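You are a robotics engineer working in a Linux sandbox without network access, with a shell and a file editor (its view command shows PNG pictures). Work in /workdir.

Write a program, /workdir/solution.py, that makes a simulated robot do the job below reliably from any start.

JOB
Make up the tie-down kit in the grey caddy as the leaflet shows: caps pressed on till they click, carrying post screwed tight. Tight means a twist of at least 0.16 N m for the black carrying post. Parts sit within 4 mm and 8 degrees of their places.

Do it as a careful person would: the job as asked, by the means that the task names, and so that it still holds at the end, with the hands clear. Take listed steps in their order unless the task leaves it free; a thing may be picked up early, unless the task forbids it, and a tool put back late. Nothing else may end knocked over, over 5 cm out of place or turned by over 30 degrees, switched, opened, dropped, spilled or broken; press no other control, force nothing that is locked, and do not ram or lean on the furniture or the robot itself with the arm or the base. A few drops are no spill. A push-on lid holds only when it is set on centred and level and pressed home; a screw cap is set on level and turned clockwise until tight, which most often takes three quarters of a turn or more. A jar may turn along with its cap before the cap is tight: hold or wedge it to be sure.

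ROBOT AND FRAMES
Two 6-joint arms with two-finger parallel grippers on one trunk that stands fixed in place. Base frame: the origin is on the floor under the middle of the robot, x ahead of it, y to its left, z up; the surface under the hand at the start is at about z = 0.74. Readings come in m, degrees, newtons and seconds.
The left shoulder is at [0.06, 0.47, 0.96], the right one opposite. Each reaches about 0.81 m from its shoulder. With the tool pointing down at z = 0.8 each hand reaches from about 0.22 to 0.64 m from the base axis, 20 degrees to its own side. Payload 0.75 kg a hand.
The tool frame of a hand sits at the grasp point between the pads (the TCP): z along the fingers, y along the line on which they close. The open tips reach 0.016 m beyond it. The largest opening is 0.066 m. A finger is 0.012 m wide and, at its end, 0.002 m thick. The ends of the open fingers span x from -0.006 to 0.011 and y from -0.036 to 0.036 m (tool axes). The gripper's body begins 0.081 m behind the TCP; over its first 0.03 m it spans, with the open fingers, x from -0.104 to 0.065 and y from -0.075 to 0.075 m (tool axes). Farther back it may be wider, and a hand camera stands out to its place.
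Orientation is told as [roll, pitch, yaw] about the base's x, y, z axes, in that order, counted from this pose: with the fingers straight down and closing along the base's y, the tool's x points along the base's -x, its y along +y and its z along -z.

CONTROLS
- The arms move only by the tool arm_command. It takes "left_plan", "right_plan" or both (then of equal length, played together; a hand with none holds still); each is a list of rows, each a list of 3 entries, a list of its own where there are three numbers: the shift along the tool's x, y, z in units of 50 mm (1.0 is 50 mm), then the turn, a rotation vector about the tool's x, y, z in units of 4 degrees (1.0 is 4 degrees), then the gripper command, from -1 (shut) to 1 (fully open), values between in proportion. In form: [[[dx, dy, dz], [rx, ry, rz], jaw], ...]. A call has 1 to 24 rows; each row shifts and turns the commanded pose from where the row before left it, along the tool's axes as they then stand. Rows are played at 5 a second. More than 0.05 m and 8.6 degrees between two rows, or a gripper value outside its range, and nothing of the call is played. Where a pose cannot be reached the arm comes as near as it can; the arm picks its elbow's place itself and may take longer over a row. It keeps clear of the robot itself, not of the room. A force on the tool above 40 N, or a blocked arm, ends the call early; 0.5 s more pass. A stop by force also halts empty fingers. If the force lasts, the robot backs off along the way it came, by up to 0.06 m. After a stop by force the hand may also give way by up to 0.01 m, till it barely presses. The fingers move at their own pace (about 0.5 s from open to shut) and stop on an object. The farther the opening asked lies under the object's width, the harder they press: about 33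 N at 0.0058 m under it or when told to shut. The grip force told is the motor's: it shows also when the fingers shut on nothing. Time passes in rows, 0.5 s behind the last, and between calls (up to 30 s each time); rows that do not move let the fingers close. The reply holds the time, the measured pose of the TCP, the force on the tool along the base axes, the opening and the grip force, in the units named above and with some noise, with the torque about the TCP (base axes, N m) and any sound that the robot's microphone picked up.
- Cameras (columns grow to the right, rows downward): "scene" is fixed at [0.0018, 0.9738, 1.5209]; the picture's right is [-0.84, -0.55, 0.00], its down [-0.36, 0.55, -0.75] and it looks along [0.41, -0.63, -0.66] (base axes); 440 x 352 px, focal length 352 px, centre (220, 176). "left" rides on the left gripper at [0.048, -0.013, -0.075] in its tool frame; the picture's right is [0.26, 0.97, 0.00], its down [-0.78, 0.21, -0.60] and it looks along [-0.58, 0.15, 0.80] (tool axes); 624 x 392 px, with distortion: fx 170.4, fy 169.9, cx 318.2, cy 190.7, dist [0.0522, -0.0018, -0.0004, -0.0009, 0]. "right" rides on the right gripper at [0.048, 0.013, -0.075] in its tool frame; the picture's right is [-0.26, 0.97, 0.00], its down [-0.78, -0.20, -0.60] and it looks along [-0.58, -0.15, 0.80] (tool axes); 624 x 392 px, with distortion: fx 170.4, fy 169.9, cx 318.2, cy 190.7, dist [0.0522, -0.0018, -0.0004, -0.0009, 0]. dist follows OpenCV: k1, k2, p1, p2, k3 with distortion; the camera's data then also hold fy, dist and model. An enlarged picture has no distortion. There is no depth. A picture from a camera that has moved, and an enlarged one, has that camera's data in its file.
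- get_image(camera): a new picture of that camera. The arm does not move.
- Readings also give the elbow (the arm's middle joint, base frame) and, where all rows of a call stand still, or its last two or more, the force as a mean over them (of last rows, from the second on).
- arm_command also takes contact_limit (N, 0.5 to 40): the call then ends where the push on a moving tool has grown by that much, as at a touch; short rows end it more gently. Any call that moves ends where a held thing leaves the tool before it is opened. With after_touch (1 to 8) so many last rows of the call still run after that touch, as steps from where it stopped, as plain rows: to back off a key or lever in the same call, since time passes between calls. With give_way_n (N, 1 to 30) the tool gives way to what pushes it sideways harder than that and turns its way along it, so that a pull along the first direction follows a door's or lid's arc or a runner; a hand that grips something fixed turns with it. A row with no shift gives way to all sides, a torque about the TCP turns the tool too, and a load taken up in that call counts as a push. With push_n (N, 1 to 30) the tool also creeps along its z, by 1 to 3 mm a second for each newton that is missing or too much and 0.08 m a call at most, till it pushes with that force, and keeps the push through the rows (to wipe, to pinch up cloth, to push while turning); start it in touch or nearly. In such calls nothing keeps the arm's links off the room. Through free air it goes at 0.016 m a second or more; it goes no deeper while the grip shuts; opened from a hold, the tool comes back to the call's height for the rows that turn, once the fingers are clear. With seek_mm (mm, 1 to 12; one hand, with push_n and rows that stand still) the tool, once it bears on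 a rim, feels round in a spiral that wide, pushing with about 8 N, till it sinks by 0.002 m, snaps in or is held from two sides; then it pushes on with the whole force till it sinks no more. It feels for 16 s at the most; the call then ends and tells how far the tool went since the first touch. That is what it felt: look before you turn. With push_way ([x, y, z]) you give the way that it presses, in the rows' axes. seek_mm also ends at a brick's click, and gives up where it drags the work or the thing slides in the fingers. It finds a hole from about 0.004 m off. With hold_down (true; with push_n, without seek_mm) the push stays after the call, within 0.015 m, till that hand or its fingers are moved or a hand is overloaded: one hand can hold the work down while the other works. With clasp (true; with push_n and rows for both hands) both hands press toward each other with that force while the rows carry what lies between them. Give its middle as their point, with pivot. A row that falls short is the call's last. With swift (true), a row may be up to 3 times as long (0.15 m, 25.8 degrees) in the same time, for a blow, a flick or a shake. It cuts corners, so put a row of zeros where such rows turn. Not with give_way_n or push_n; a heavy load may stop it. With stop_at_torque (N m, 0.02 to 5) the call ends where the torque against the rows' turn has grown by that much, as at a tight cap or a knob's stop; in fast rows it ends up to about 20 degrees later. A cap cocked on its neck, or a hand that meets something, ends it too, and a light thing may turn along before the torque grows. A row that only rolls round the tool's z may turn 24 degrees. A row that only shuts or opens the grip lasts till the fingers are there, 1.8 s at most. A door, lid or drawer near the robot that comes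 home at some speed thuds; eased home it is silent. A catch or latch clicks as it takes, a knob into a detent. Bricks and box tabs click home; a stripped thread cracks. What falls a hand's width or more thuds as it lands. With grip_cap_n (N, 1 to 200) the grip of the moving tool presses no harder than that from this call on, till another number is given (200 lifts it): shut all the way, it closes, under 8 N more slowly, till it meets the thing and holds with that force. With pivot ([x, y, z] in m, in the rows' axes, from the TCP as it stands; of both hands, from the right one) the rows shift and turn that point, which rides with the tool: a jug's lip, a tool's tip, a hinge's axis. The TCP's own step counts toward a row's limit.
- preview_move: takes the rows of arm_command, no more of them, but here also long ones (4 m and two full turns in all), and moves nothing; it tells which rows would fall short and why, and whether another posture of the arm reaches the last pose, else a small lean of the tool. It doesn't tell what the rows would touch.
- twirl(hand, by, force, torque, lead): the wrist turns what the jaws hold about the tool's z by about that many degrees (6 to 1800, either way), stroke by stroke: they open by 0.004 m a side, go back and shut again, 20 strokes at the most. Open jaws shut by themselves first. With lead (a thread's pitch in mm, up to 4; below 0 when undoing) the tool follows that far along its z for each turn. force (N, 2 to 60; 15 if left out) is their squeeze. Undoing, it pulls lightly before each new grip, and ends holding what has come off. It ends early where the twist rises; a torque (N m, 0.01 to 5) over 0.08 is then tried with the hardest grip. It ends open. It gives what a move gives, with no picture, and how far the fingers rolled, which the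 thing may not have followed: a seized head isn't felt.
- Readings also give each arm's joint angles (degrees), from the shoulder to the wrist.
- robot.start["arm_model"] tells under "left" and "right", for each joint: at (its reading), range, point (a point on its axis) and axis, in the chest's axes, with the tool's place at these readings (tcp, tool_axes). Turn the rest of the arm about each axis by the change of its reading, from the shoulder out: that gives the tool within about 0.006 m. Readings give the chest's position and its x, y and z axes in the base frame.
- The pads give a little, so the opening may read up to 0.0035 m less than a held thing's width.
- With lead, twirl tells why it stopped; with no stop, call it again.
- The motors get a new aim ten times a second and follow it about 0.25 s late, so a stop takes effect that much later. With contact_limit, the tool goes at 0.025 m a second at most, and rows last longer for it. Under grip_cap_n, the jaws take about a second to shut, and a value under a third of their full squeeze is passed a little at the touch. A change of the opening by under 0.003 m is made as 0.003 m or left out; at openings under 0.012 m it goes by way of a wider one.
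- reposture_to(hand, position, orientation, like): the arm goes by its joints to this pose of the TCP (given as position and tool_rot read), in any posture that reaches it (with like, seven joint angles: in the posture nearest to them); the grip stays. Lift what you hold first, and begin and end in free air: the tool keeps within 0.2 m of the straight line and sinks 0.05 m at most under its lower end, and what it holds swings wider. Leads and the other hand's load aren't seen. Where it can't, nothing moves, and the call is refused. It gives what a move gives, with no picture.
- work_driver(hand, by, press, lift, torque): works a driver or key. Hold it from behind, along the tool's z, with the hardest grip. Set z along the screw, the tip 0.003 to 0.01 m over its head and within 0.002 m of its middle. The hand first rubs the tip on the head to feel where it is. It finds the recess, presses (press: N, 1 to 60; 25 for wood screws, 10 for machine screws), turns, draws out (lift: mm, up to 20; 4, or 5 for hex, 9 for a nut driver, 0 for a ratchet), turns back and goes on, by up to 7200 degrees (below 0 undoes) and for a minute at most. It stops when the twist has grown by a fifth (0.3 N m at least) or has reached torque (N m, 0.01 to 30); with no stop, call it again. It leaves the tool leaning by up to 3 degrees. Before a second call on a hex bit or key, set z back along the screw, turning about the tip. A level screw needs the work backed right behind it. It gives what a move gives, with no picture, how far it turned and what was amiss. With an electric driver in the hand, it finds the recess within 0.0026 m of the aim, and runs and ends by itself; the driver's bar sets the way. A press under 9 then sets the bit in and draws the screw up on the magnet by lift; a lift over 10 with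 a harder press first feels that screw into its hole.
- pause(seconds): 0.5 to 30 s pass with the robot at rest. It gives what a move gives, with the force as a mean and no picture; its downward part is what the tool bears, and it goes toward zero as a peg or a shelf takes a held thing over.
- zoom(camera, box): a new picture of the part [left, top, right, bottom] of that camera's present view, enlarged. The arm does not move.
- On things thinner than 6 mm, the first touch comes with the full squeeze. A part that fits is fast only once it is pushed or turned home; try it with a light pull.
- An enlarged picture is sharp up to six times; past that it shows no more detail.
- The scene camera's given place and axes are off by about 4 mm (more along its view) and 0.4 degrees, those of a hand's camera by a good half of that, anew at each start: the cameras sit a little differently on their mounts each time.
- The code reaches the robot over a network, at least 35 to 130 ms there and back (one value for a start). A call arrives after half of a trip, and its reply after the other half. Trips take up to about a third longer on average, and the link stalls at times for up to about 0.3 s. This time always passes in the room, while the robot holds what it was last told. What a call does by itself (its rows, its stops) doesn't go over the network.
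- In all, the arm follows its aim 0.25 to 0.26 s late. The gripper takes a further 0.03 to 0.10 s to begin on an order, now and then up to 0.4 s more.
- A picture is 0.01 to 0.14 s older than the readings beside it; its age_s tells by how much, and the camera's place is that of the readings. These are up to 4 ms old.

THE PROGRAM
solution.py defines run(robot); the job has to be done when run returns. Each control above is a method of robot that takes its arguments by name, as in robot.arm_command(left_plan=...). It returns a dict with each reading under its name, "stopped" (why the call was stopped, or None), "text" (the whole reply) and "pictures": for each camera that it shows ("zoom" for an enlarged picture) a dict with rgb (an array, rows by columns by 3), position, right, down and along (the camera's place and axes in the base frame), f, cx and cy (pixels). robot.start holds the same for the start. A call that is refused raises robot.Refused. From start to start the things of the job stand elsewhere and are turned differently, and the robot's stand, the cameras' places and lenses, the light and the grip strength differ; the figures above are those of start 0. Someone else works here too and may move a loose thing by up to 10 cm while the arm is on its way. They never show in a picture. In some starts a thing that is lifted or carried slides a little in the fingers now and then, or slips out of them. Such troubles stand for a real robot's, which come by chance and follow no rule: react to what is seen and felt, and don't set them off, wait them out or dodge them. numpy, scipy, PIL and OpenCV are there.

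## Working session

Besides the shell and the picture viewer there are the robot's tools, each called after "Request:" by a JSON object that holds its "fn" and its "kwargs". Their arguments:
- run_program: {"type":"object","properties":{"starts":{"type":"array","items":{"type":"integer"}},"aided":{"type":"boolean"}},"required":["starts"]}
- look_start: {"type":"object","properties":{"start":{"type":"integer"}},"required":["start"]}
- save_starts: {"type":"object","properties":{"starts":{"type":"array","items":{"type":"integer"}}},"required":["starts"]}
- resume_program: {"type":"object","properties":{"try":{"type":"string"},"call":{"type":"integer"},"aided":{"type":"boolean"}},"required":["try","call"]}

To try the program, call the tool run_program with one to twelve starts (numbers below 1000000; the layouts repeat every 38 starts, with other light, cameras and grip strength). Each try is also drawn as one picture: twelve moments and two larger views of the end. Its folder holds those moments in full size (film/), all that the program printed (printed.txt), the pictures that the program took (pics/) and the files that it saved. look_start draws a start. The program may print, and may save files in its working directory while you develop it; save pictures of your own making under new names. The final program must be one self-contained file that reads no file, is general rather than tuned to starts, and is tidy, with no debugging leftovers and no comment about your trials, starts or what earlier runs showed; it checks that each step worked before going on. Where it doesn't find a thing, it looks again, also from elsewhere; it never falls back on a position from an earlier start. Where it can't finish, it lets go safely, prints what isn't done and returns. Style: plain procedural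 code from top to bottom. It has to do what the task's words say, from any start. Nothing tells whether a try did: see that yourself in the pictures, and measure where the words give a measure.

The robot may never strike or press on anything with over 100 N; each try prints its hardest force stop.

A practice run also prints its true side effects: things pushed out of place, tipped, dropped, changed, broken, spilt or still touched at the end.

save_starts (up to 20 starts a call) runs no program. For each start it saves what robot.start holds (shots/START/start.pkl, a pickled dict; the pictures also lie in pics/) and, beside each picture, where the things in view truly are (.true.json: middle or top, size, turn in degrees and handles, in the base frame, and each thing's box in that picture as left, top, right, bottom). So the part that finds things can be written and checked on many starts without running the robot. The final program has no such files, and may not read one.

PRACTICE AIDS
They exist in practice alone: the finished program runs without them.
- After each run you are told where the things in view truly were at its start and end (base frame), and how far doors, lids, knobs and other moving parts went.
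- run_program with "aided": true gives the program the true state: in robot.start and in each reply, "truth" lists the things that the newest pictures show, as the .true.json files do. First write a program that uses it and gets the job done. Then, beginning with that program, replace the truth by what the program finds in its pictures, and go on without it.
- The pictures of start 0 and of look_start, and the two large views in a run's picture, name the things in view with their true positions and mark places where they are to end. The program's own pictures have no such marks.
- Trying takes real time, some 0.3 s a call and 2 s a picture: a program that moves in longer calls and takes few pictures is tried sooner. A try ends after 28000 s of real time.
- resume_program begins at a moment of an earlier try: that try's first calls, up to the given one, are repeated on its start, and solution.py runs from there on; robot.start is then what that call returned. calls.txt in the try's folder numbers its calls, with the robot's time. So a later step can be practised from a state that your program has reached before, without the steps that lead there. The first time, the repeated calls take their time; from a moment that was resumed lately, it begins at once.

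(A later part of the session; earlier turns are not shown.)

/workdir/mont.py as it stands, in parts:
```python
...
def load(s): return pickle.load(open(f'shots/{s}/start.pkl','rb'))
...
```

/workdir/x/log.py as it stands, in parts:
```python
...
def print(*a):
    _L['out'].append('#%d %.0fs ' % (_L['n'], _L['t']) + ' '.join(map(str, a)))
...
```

```bash
cd /workdir; python3 lg.py 019_start14 -q | tail -40; cat cl.py; cat cr.py; cat off.py
```

```text
89 survey [457 304 179] blu | 103 DROPPED buckle [2.2 -96 86] | 120 stray? buckle 0.51 [322 401 759] lean 60 in [] | 130 buckle isn't where it was | 142 stray? buckle 0.47 [307 385 767] lean 75 in [] | 142 stray? buckle 0.51 [413 413 785] lean 60 out [([442 428 763], -176, 90)] | 183 buckle: 2.6a 11z 1.0d | 194 buckle: 1.5a 8.3z 0.5d | 205 buckle: 3.3a 10z 1.2d | 216 buckle: 2.9a 11z 1.1d | 217 buckle didn't go onto its seat | 260 buckle: 0.8a 1.5z 0.6d | 264 ok? 0.91 0.7a -0.6z 0.3d | 275 DROPPED hook [-29 60 84] | 292 stray? hook 0.70 [484 244 772] lean 1 in [([489 243 773], -180, 0)] | 330 hook: 0.5a 1.8z 0.6d | 334 ok? 0.93 0.9a 1.3z 1.4d | 346 DROPPED blue [-51 1.8 90] | 363 stray? blue 0.79 [510 303 760] lean 1 in [([511 302 76], -62, 0)] | 401 blue: 0.7a 1.2z 0.3d | 405 ok? 0.86 1.3a -0.1z 1.6d | 416 DROPPED yellow [-124 -10 91] | 433 stray? yellow 0.56 [589 323 772] lean 1 in [([591 324 776], 8, 48)] | 433 stray? yellow 0.67 [589 324 775] lean 45 in [([591 324 776], 8, 48)] | 472 yellow: 1.0a 0.8z 0.0d | 476 ok? 0.97 1.1a 0.2z 0.3d | 488 DROPPED cap [-144 -14 90] | 527 cap: 0.3a 3.0z 0.2d | 531 ok? 0.84 0.2a 3.8z 0.4d | 536 ! {'heard': 'snap'} | 540 ok? 0.87 0.2a 1.4z 0.3d | 556 DROPPED guard [136 80 99] | 573 stray? guard 0.79 [303 269 742] lean 90 in [([304 269 747], 3, 90)] | 605 ! {'stopped in row 6 (left hand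)': 'the force on the tool passed its limit at 40 N  | 610 grip missed the guard | 623 stray? guard 0.88 [238 241 742] lean 90 out [([24 24 744], -36, 90)] | 623 stray? guard 0.46 [309 441 774] lean 45 out [] | 623 stray? guard 0.91 [306 483 762] lean 1 out [([308 484 762], 9, 0)] | 649 guard: 0.9a 0.2z 1.1d | 653 ok? 0.30 1.0a -0.4z 3.0d | 653 guard doesn't sit on its seat | 670 stray? guard 0.80 [324 235 778 ] lean 30 in [([326 232 776] 0, 32)] | 670 stray? guard 0.82 [238 240 742] lean 90 out [([24 24 744], -36, 90)] | 670 stray? guard 0.83 [238 241 742] lean 90 out [([24 24 744], -36, 90)] | 690 ! {'stopped in row 23 (left hand)': "the arm was blocked (arm near the robot's body) | 690 it found no way there; nothing moved | 690 it found no way there; nothing moved | 690 it found no way there; nothing moved | 690 it found no way there; nothing moved | 690 it found no way there; nothing moved | 690 it found no way there; nothing moved | 690 it found no way there; nothing moved | 690 it found no way there; nothing moved | 690 it found no way there; nothing moved
# cl.py run from to : the calls
import sys,pickle,numpy as np
np.set_printoptions(precision=1,suppress=True,linewidth=200)
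L=pickle.load(open(f'/workdir/runs/{sys.argv[1]}/L.pkl','rb'))
for c in range(int(sys.argv[2]),min(int(sys.argv[3]),len(L['calls']))+1):
    n,k,r=L['calls'][c-1]
    if n=='zoom': print(c,'zoom',k['camera']); continue
    h=k.get('hand') or ('left' if 'left_plan' in k else 'right')
    print(c,'%.0fs'%r['t'],n[:7],h[0],len(k.get(h+'_plan',[])),{a:np.round(b,2) for a,b in k.items() if not a.endswith('plan') and a not in('hand','like','position','orientation')} or '',np.array(r[h+'_position'])*1000,'F',r[h+'_force'],'Tz',r[h+'_ft_torque'][2],'gap %.1f'%(r[h+'_finger_gap']*1000),r[h+'_gripper_force'],(r['stopped'] or '')[:70])
# cr.py run:call ... : crops round the point looked at
exec(open('off.py').read())
ims=[]; R=int(os.environ.get('R',120))
for a in sys.argv[1:]:
    run,c=a.split(':'); p=restore(run,int(c)); P=p['P']; us=[]
    X=P['point'] if P['point'] is not None else P['last'][:3,3]
    u=np.clip(pixels(p,apply(inv(camera(p)),np.array(X))).astype(int),[R,R],[624-R,388-R])
    for k in dict.fromkeys(f['kind'] for f in loadL(run)['fits'] if f['call']==p['call']):
        us.append(max([f for f in loadL(run)['fits'] if f['call']==p['call'] and f['kind']==k],key=lambda f:f['found'])['u'][::2])
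    if P['part'] and not us: us=[edges(p,(SOLIDS[P['part']['kind']],marks(1)),inv(camera(p))@P['part']['pose'],blank(p))[1][::2]]
    im=draw(p,[] if os.environ.get('RAW') else us)[u[1]-R:u[1]+R,u[0]-R:u[0]+R].copy(); cv2.putText(im,f"{run[9:]}:{p['call']} {P['by'][-1][:8]}",(3,14),0,.45,(0,255,255),1); ims.append(im)
tile(ims,1500//(2*R))
exec(open('/workdir/vl.py').read().split("if __name__")[0])
import copy,functools,time
loadL=functools.lru_cache(3)(loadL)
NAME={'hook':'hook','blue strap':'blue','yellow':'yellow','cap':'cap','guard':'guard','buckle':'buckle','post':'post','caddy':'caddy'}
def restore(run,call,image=True):
    L=loadL(run); call=min(L['pics'],key=lambda c:abs(c-call)); P=copy.deepcopy(L['pics'][call]); h=P['hand']
    if 'given mount' not in arms['left']: setup(0)
    cell.update(state=P['state'],covariance=P['cov'].astype(float),bare=L['bare'].copy(),table=L['table'],heard='',misses=[])
    for k,hh in enumerate(HANDS):
        last=[p for p in L['pics'].values() if p['hand']==hh][-1]
        arms[hh].update(errors=cell['state'][15*k:15*k+15],mat=last['mat'],mount=last['mount'],load=None)
    arms[h].update(q=P['q'],gap=P['gap'],load=P['load']); loose[:]=P['loose']; seated[:]=P['seated']
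    if not image: return P
    p=picof(run,L,call); p.update(hand=h,q=P['q'],gap=P['gap'],load=P['load'],P=P,call=call)
    return p
def truths(p):
    return [([v for k,v in NAME.items() if k in t['name']][0],np.array(t['centre']),t['yaw'],t['tilt']) for t in (p.get('truth') or []) if any(k in t['name'] for k in NAME)]
def calls_by(run,name): return [c for c,P in loadL(run)['pics'].items() if name in P['by']]
```

```bash
cd /workdir; python3 cl.py 019_start14 683 692; python3 - <<'E'
import pickle,numpy as np
L=pickle.load(open('runs/019_start14/L.pkl','rb'))
n,k,r=L['calls'][689]
print(r['text'][:1500])
E
python3 cl.py 019_start14 601 610;  python3 cl.py 019_start3 291 296
```

```text
683 zoom left
684 1118s arm_com l 2  [230.6 194.2 777.4] F [1.3, -1.5, 2.1] Tz 0.01 gap 43.8 32.8 
685 1119s arm_com l 5 {'contact_limit': np.int64(12)} [231.4 194.2 767.2] F [0.3, 0.4, -0.4] Tz -0.02 gap 43.8 32.7 stopped in row 5 (left hand): the force on the tool changed by as much
686 1120s repostu l 0  [231.4 194.3 767.1] F [0.6, 1.0, 5.6] Tz 0.0 gap 43.8 33.0 
687 1121s arm_com l 3 {'contact_limit': np.int64(12)} [231.4 194.1 767. ] F [-2.2, 4.7, 16.4] Tz -0.14 gap 43.8 33.0 
688 1123s arm_com l 3  [230.8 195.3 762.1] F [-0.6, 0.6, 2.2] Tz -0.04 gap 49.8 0.0 
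689 1125s arm_com l 7  [229.9 194.1 801.7] F [-0.2, 0.9, -3.0] Tz 0.03 gap 49.8 0.0 
690 1130s arm_com l 23  [217.9 178.8 836.1] F [0.1, -0.2, -4.4] Tz -0.01 gap 65.8 0.1 stopped in row 23 (left hand): the arm was blocked (arm near the robot
691 1135s arm_com l 17  [ 310.1  444.  1065.1] F [4.8, -0.6, 1.5] Tz 0.03 gap 65.8 0.0 
t: 1130.2
left_position: [0.2179, 0.1788, 0.8361]
left_tool_rot: [-2.1, 10.4, -87.2]
left_force: [0.1, -0.2, -4.4]
left_ft_torque: [-0.12, -0.08, -0.01]
left_finger_gap: 0.0658
left_gripper_force: 0.1
left_joint angles: [62.9, 16.5, 0.0, 114.9, -2.7, 59.0, -22.5]
left_elbow: [0.1251, 0.3431, 1.2309]
right_position: [0.3113, -0.449, 1.0308]
right_tool_rot: [-0.3, -1.5, 4.6]
right_force: [-0.4, 0.4, 0.7]
right_ft_torque: [0.0, 0.0, 0.0]
right_finger_gap: 0.0389
right_gripper_force: 0.1
right_joint angles: [5.0, -20.9, 0.0, 116.8, -0.3, 82.6, 0.4]
right_elbow: [0.009, -0.4751, 1.2619]
left joints allow a turn about the tool's z of: [150.0, -190.0]
chest position: [0.0001, 0.0001, 0.96]
chest axes: [[1.0, 0.0, 0.0], [0.0, 1.0, 0.0], [0.0, 0.0, 1.0]]
stops so far: 2, the hardest at 40 N
stopped in row 23 (left hand): the arm was blocked (arm near the robot's body); the commanded pose is now the measured one
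601 956s arm_com l 3  [269.6 229.3 810.7] F [-3.7, 1.4, 1.8] Tz 0.04 gap 25.9 0.1 
602 958s arm_com l 3  [268.8 230.3 801.1] F [1.4, -0.1, 2.6] Tz -0.1 gap 25.9 0.0 
603 959s arm_com l 2  [267.  229.7 800.7] F [0.4, 0.6, 2.1] Tz 0.1 gap 25.9 0.1 
604 961s arm_com l 7 {'contact_limit': np.int64(12)} [271.9 226.7 783.5] F [-1.2, 0.1, 7.6] Tz -0.06 gap 25.7 0.0 
605 962s arm_com l 6 {'contact_limit': np.int64(12)} [275.4 224.6 778.2] F [-0.3, 0.8, 0.5] Tz 0.01 gap 25.9 0.1 stopped in row 6 (left hand): the force on the tool passed its limit a
606 963s repostu l 0  [275.4 224.6 778.1] F [-0.6, 0.4, 6.6] Tz -0.02 gap 25.9 0.0 
607 964s arm_com l 5 {'contact_limit': np.int64(12)} [275.5 224.6 778.1] F [-0.9, 0.2, 1.5] Tz 0.05 gap 25.9 0.0 stopped in row 3 (left hand): the force on the tool changed by as much
608 965s repostu l 0  [275.4 224.6 778.1] F [0.0, 1.1, 6.1] Tz -0.04 gap 25.8 0.1 
609 967s arm_com l 3  [275.  224.7 778. ] F [-0.6, 0.0, 3.7] Tz -0.02 gap 0.0 27.6 
610 968s arm_com l 2  [274.9 225.  777.9] F [-1.9, 0.5, 6.2] Tz -0.03 gap 25.0 0.1 
291 508s arm_com l 8 {'contact_limit': np.int64(12)} [565.7 148.2 776.5] F [-9.2, 6.6, 2.9] Tz 0.01 gap 51.5 32.9 
292 510s arm_com l 3  [565.5 148.5 775.3] F [6.4, -5.3, -0.8] Tz 0.02 gap 57.3 0.1 
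293 512s arm_com l 10  [593.7 121.3 857.9] F [8.0, -4.1, -1.3] Tz -0.03 gap 57.3 0.1 
294 514s arm_com l 14  [625.6 106.8 784. ] F [7.7, -6.1, -2.5] Tz -0.04 gap 66.0 0.1 stopped in row 5 (left hand): the force on the tool passed its limit a
295 515s repostu l 0  [623.7 108.1 777.7] F [-2.5, 2.5, 0.7] Tz 0.0 gap 66.0 0.0 
296 516s repostu l 0  [622.6 108.9 773.5] F [-1.3, 0.5, 2.8] Tz 0.0 gap 66.0 0.1 
```

```bash
cd /workdir; python3 cl.py 019_start15 955 1020 | cut -c1-150; ls runs/019_start15 runs/019_start15/film
```

```text
955 1814s arm_com l 5 {'contact_limit': np.int64(12)} [350.5 357.3 860. ] F [-0.2, 0.4, 1.6] Tz 0.0 gap 38.4 33.2 stopped in row 5 (left hand): the fo
956 1815s repostu l 0  [350.5 357.3 860. ] F [0.2, 1.4, 5.0] Tz 0.06 gap 38.4 33.4 
957 1816s arm_com l 3 {'contact_limit': np.int64(12)} [350.6 357.4 859.9] F [-1.7, 0.8, 5.9] Tz 0.01 gap 38.4 32.9 stopped in row 3 (left hand): the f
958 1817s repostu l 0  [350.5 357.4 860. ] F [-0.5, 0.3, 6.9] Tz 0.02 gap 38.4 32.9 
959 1818s arm_com l 1  [350.5 357.4 860. ] F [-0.1, -0.9, 6.7] Tz 0.01 gap 38.4 33.3 
960 zoom left
961 1824s arm_com l 23 {'stop_at_torque': np.float64(0.15)} [351.8 358.5 859.8] F [4.2, 0.0, 1.8] Tz 0.09 gap 38.4 32.9 
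962 1827s arm_com l 11 {'stop_at_torque': np.float64(0.15)} [351.7 357.6 859.5] F [1.7, -0.4, 0.8] Tz 0.07 gap 38.4 33.6 
963 1828s arm_com l 2  [351.3 357.7 859.2] F [1.2, -0.1, 1.1] Tz 0.02 gap 52.5 0.2 
964 1833s arm_com l 24  [349.  358.5 858.1] F [-0.1, 0.7, 0.3] Tz -0.01 gap 52.5 0.1 
965 1837s arm_com l 14  [348.7 358.1 857.8] F [-0.3, 1.1, 0.9] Tz -0.03 gap 52.5 0.0 
966 1838s arm_com l 2  [350.3 357.4 859. ] F [-3.5, 0.5, -0.3] Tz -0.04 gap 52.5 0.0 
967 1839s arm_com l 3  [350.4 356.6 859.3] F [-5.2, 0.7, 0.3] Tz 0.06 gap 38.7 33.2 
968 1845s arm_com l 23 {'stop_at_torque': np.float64(0.15)} [351.5 356.8 859.3] F [-1.2, -0.2, -0.1] Tz 0.04 gap 38.7 33.2 
969 1850s arm_com l 23 {'stop_at_torque': np.float64(0.15)} [351.3 356.6 858.8] F [-1.2, -1.4, -0.2] Tz 0.03 gap 38.7 33.3 
970 1855s arm_com l 23 {'stop_at_torque': np.float64(0.15)} [350.9 356.3 858.6] F [-3.7, -0.3, 0.4] Tz 0.03 gap 38.7 33.0 
971 1858s arm_com l 8 {'stop_at_torque': np.float64(0.15)} [350.6 356.4 858.4] F [-3.9, -1.6, -0.7] Tz 0.01 gap 38.7 32.5 
972 1859s arm_com l 2  [350.8 356.6 858.4] F [-2.8, 0.1, 0.2] Tz 0.03 gap 52.5 0.0 
973 1864s arm_com l 24  [351.4 356.9 858.4] F [-1.0, 0.5, 0.8] Tz -0.02 gap 52.5 0.0 
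974 1867s arm_com l 14  [351.8 357.3 858.5] F [0.4, 0.7, 1.3] Tz 0.01 gap 52.5 0.0 
975 1868s arm_com l 2  [350.8 356.5 858.7] F [4.7, -1.1, -2.0] Tz -0.04 gap 52.5 0.0 
976 1870s arm_com l 3  [350.6 356.5 858.7] F [7.2, -1.1, 0.7] Tz -0.06 gap 38.4 33.3 
977 1875s arm_com l 23 {'stop_at_torque': np.float64(0.15)} [350.3 357.1 858.5] F [2.0, -0.6, -1.4] Tz 0.08 gap 38.4 33.7 
978 1880s arm_com l 23 {'stop_at_torque': np.float64(0.15)} [349.2 357.4 858.3] F [0.7, 0.3, -1.8] Tz 0.07 gap 38.4 33.0 
979 1886s arm_com l 23 {'stop_at_torque': np.float64(0.15)} [349.5 357.4 858.6] F [0.4, 0.3, -2.5] Tz 0.1 gap 38.4 32.7 
980 1888s arm_com l 8 {'stop_at_torque': np.float64(0.15)} [349.2 357.2 858.5] F [0.1, 1.7, -1.0] Tz 0.03 gap 38.4 33.1 
981 1889s arm_com l 2  [349.2 357.  858.7] F [1.1, 0.7, -1.7] Tz -0.03 gap 52.5 0.1 
982 1894s arm_com l 24  [349.2 355.7 859.6] F [2.4, -0.6, -1.1] Tz 0.03 gap 52.5 0.0 
983 1898s arm_com l 14  [349.4 355.3 859.9] F [-0.2, -1.0, -1.6] Tz -0.04 gap 52.5 0.0 
984 1899s arm_com l 2  [348.7 357.3 856.4] F [-0.1, -0.6, 2.1] Tz -0.01 gap 52.5 0.1 
985 1900s arm_com l 3  [348.7 357.4 856.1] F [-0.4, -1.7, 5.5] Tz -0.03 gap 38.4 32.6 
986 1908s arm_com l 23 {'stop_at_torque': np.float64(0.15)} [348.  357.2 855.8] F [-1.8, -0.8, 10.1] Tz 0.09 gap 38.4 33.3 
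987 1913s arm_com l 23 {'stop_at_torque': np.float64(0.15)} [347.6 358.  855.4] F [-0.4, -0.8, 3.1] Tz 0.08 gap 38.4 32.9 
988 1918s arm_com l 23 {'stop_at_torque': np.float64(0.15)} [348.4 358.2 855.1] F [0.4, -0.1, 0.2] Tz 0.03 gap 38.4 33.2 
989 1921s arm_com l 8 {'stop_at_torque': np.float64(0.15)} [348.6 358.1 854.9] F [2.3, -1.6, 2.0] Tz 0.02 gap 38.4 33.2 
990 1922s arm_com l 2  [348.  357.4 854.8] F [0.4, -0.7, 0.0] Tz 0.02 gap 52.5 0.1 
991 1928s arm_com l 24  [347.8 357.9 854.3] F [0.0, -0.3, 0.8] Tz -0.02 gap 52.5 0.0 
992 1931s arm_com l 14  [347.4 358.2 854. ] F [-1.8, 0.6, 0.2] Tz -0.03 gap 52.5 0.1 
993 1932s arm_com l 2  [346.9 356.6 856.4] F [1.6, -0.2, -2.7] Tz -0.02 gap 52.5 0.1 
994 1933s arm_com l 3  [347.2 356.9 856.7] F [2.2, -0.7, -1.9] Tz 0.02 gap 38.7 33.1 
995 1940s arm_com l 23 {'stop_at_torque': np.float64(0.15)} [348.  356.7 857.4] F [-0.2, 0.5, -2.3] Tz 0.03 gap 38.7 32.9 
996 1945s arm_com l 23 {'stop_at_torque': np.float64(0.15)} [347.7 356.4 857.4] F [1.5, -0.7, -2.6] Tz 0.04 gap 38.7 33.6 
997 1950s arm_com l 23 {'stop_at_torque': np.float64(0.15)} [347.6 356.5 857.6] F [1.6, -0.3, -2.5] Tz 0.03 gap 38.7 33.1 
998 1952s arm_com l 8 {'stop_at_torque': np.float64(0.15)} [347.6 356.6 857.7] F [0.9, -0.2, -2.5] Tz 0.04 gap 38.7 33.0 
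999 1954s arm_com l 2  [348.4 356.3 858.8] F [0.1, 0.5, -2.7] Tz -0.01 gap 52.5 0.0 
1000 1959s arm_com l 24  [349.1 355.5 859.5] F [3.0, -0.1, -1.5] Tz 0.03 gap 52.5 0.0 
1001 1962s arm_com l 14  [349.6 355.3 859.9] F [1.7, 0.3, -0.3] Tz 0.03 gap 52.5 0.1 
1002 1963s arm_com l 2  [347.3 356.5 854.5] F [-0.1, -1.4, 3.4] Tz -0.03 gap 52.5 0.0 
1003 1965s arm_com l 3  [347.9 357.  854.3] F [0.5, 0.7, 11.3] Tz -0.04 gap 38.4 33.1 
1004 1972s arm_com l 23 {'stop_at_torque': np.float64(0.15)} [346.3 356.4 853.6] F [-3.3, 0.9, 16.3] Tz 0.08 gap 38.4 33.5 
1005 1976s arm_com l 23 {'stop_at_torque': np.float64(0.15)} [345.2 357.5 853.6] F [-3.3, 0.1, 5.7] Tz -0.18 gap 38.4 32.8 stopped in row 15 (left han
1006 1977s repostu l 0  [345.2 357.5 853.6] F [-0.9, 0.6, 8.5] Tz 0.02 gap 38.4 32.8 
1007 1978s arm_com l 1  [345.2 357.5 853.6] F [-2.0, 0.4, 7.6] Tz 0.22 gap 38.4 33.0 
1008 1979s arm_com l 1  [345.1 357.5 853.6] F [-2.2, -0.2, 5.9] Tz 0.27 gap 38.4 32.9 
1009 1980s arm_com l 1  [345.1 357.6 853.6] F [-1.2, 0.6, 6.3] Tz 0.3 gap 38.4 33.5 
1010 1980s arm_com l 1  [345.1 357.6 853.6] F [-2.2, 1.2, 6.3] Tz 0.32 gap 38.4 33.6 
1011 1981s arm_com l 1  [345.1 357.8 853.6] F [0.5, -0.8, 9.0] Tz 0.27 gap 38.4 32.9 
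1012 1982s arm_com l 1  [345.1 357.9 853.6] F [-1.0, -0.5, 6.2] Tz 0.34 gap 38.4 33.2 
1013 1983s arm_com l 3  [344.9 358.  853.1] F [-1.3, 0.5, 0.9] Tz 0.05 gap 44.4 0.1 
1014 1985s arm_com l 7  [344.5 357.2 892.9] F [0.8, 0.6, -3.1] Tz 0.0 gap 44.4 0.0 
1015 1986s arm_com l 2  [344.2 356.2 893.4] F [1.2, -0.3, -4.2] Tz -0.03 gap 50.4 0.0 
1016 zoom left
1017 1988s repostu l 0  [344.4 356.3 893.9] F [0.4, 0.1, 0.6] Tz -0.03 gap 50.4 0.0 
1018 1989s arm_com l 2  [344.2 356.4 893.6] F [-1.4, 0.0, 1.0] Tz -0.01 gap 58.5 0.1 
1019 1990s arm_com l 3  [343.7 356.  914.3] F [0.9, -0.1, -3.6] Tz 0.04 gap 58.5 0.1 
1020 1994s arm_com l 12  [315.4 369.5 920.9] F [3.3, -1.6, -0.4] Tz -0.01 gap 66.0 0.0 
runs/019_start15:
L.pkl
calls.txt
film
film.png
map109.png
out.txt
pics
printed.txt
solution.py

runs/019_start15/film:
00_0s.png
01_40s.png
02_76s.png
03_161s.png
04_266s.png
05_461s.png
06_635s.png
07_922s.png
08_1197s.png
09_1505s.png
10_1775s.png
11_2042s.png
```

```bash
cd /workdir; python3 - <<'E'
import pickle,numpy as np
np.set_printoptions(precision=1,suppress=True,linewidth=200)
L=pickle.load(open('runs/019_start3/L.pkl','rb'))
for c in range(286,297):
    n,k,r=L['calls'][c-1]
    if n!='zoom': print(c,n,r['left_joint angles'],r['left_tool_rot'],r['left_position'])
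for l in L['lag']:
    if 288<=l['call']<=297: print(l['call'],l['by'],np.degrees(l['goal']),np.degrees(l['aim']))
print(L['calls'][292][2]['text'][-400:])
E
```

```text
286 arm_command [34.8, 48.9, 0.0, 67.6, -7.8, 51.6, 24.1] [1.6, -13.6, -15.0] [0.5449, 0.1583, 0.7845]
288 arm_command [32.7, 70.6, 0.0, 23.8, -0.3, 93.7, 18.6] [2.9, 7.6, -13.8] [0.5434, 0.1612, 0.7821]
289 arm_command [33.6, 67.9, 0.0, 30.0, -3.3, 80.7, 20.1] [2.6, -2.4, -14.0] [0.568, 0.1459, 0.7769]
290 reposture_to [33.6, 67.9, 0.0, 30.1, -3.3, 80.7, 20.1] [2.6, -2.4, -14.0] [0.5679, 0.1461, 0.7769]
291 arm_command [33.4, 69.2, 0.0, 27.5, -2.7, 83.4, 19.6] [2.5, -0.9, -14.0] [0.5657, 0.1482, 0.7765]
292 arm_command [33.4, 69.0, 0.0, 28.0, -2.8, 83.0, 19.6] [2.6, -0.9, -14.1] [0.5655, 0.1485, 0.7753]
293 arm_command [34.2, 48.4, 0.0, 56.2, -4.3, 50.8, 22.8] [-5.9, -24.3, -12.1] [0.5937, 0.1213, 0.8579]
294 arm_command [35.1, 61.2, 0.0, 47.2, -11.7, 43.3, 26.7] [-2.3, -29.8, -14.3] [0.6256, 0.1068, 0.784]
295 reposture_to [35.1, 61.7, 0.0, 47.2, -11.7, 43.6, 26.6] [-1.9, -29.1, -14.4] [0.6237, 0.1081, 0.7777]
296 reposture_to [35.1, 62.0, 0.0, 47.4, -11.7, 43.6, 26.6] [-1.8, -28.7, -14.5] [0.6226, 0.1089, 0.7735]
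288 set_down [-31.3  78.9  11.1  -3.8 114.3 -18.4] [-31.1  78.7  10.3  -3.9 114.5 -18.2]
290 lower [-31.3  80.1  11.1  -3.7 113.2 -18.3] [-33.6  68.   29.9   3.3  80.8 -20.2]
291 lower [-31.3  80.1  11.1  -3.7 113.2 -18.3] [-31.   80.   10.3  -3.9 113.5 -18. ]
292 let_go [-33.4  69.   27.9   2.7  83.1 -19.7] [-31.   80.   10.3  -3.9 113.5 -18. ]
293 let_go [-33.4  66.6  25.2   2.8  88.2 -19.5] [-31.   63.4  24.3  -3.9  88.5 -19.2]
297 recover [-35.1  62.1  47.3  11.7  43.5 -26.7] [-35.1  61.7  47.2  11.8  43.5 -26.8]
[0.4, -0.2, 1.5]
right_force: [-0.6, 0.9, 0.9]
right_ft_torque: [0.03, 0.04, -0.01]
right_finger_gap: 0.0391
right_gripper_force: 0.2
right_joint angles: [4.8, -21.2, 0.0, 116.9, 0.4, 84.1, 3.2]
right_elbow: [0.0071, -0.474, 1.261]
left joints allow a turn about the tool's z of: [190.0, -150.0]
chest position: [-0.0001, -0.0001, 0.96]
chest axes: [[1.0, 0.0, 0.0], [0.0, 1.0, 0.0], [0.0, 0.0, 1.0]]
```

View /workdir/runs/019_start14/film/10_1130s.png

```text
The path /workdir/runs/019_start14/film/10_1130s.png does not exist. Please provide a valid path.
```

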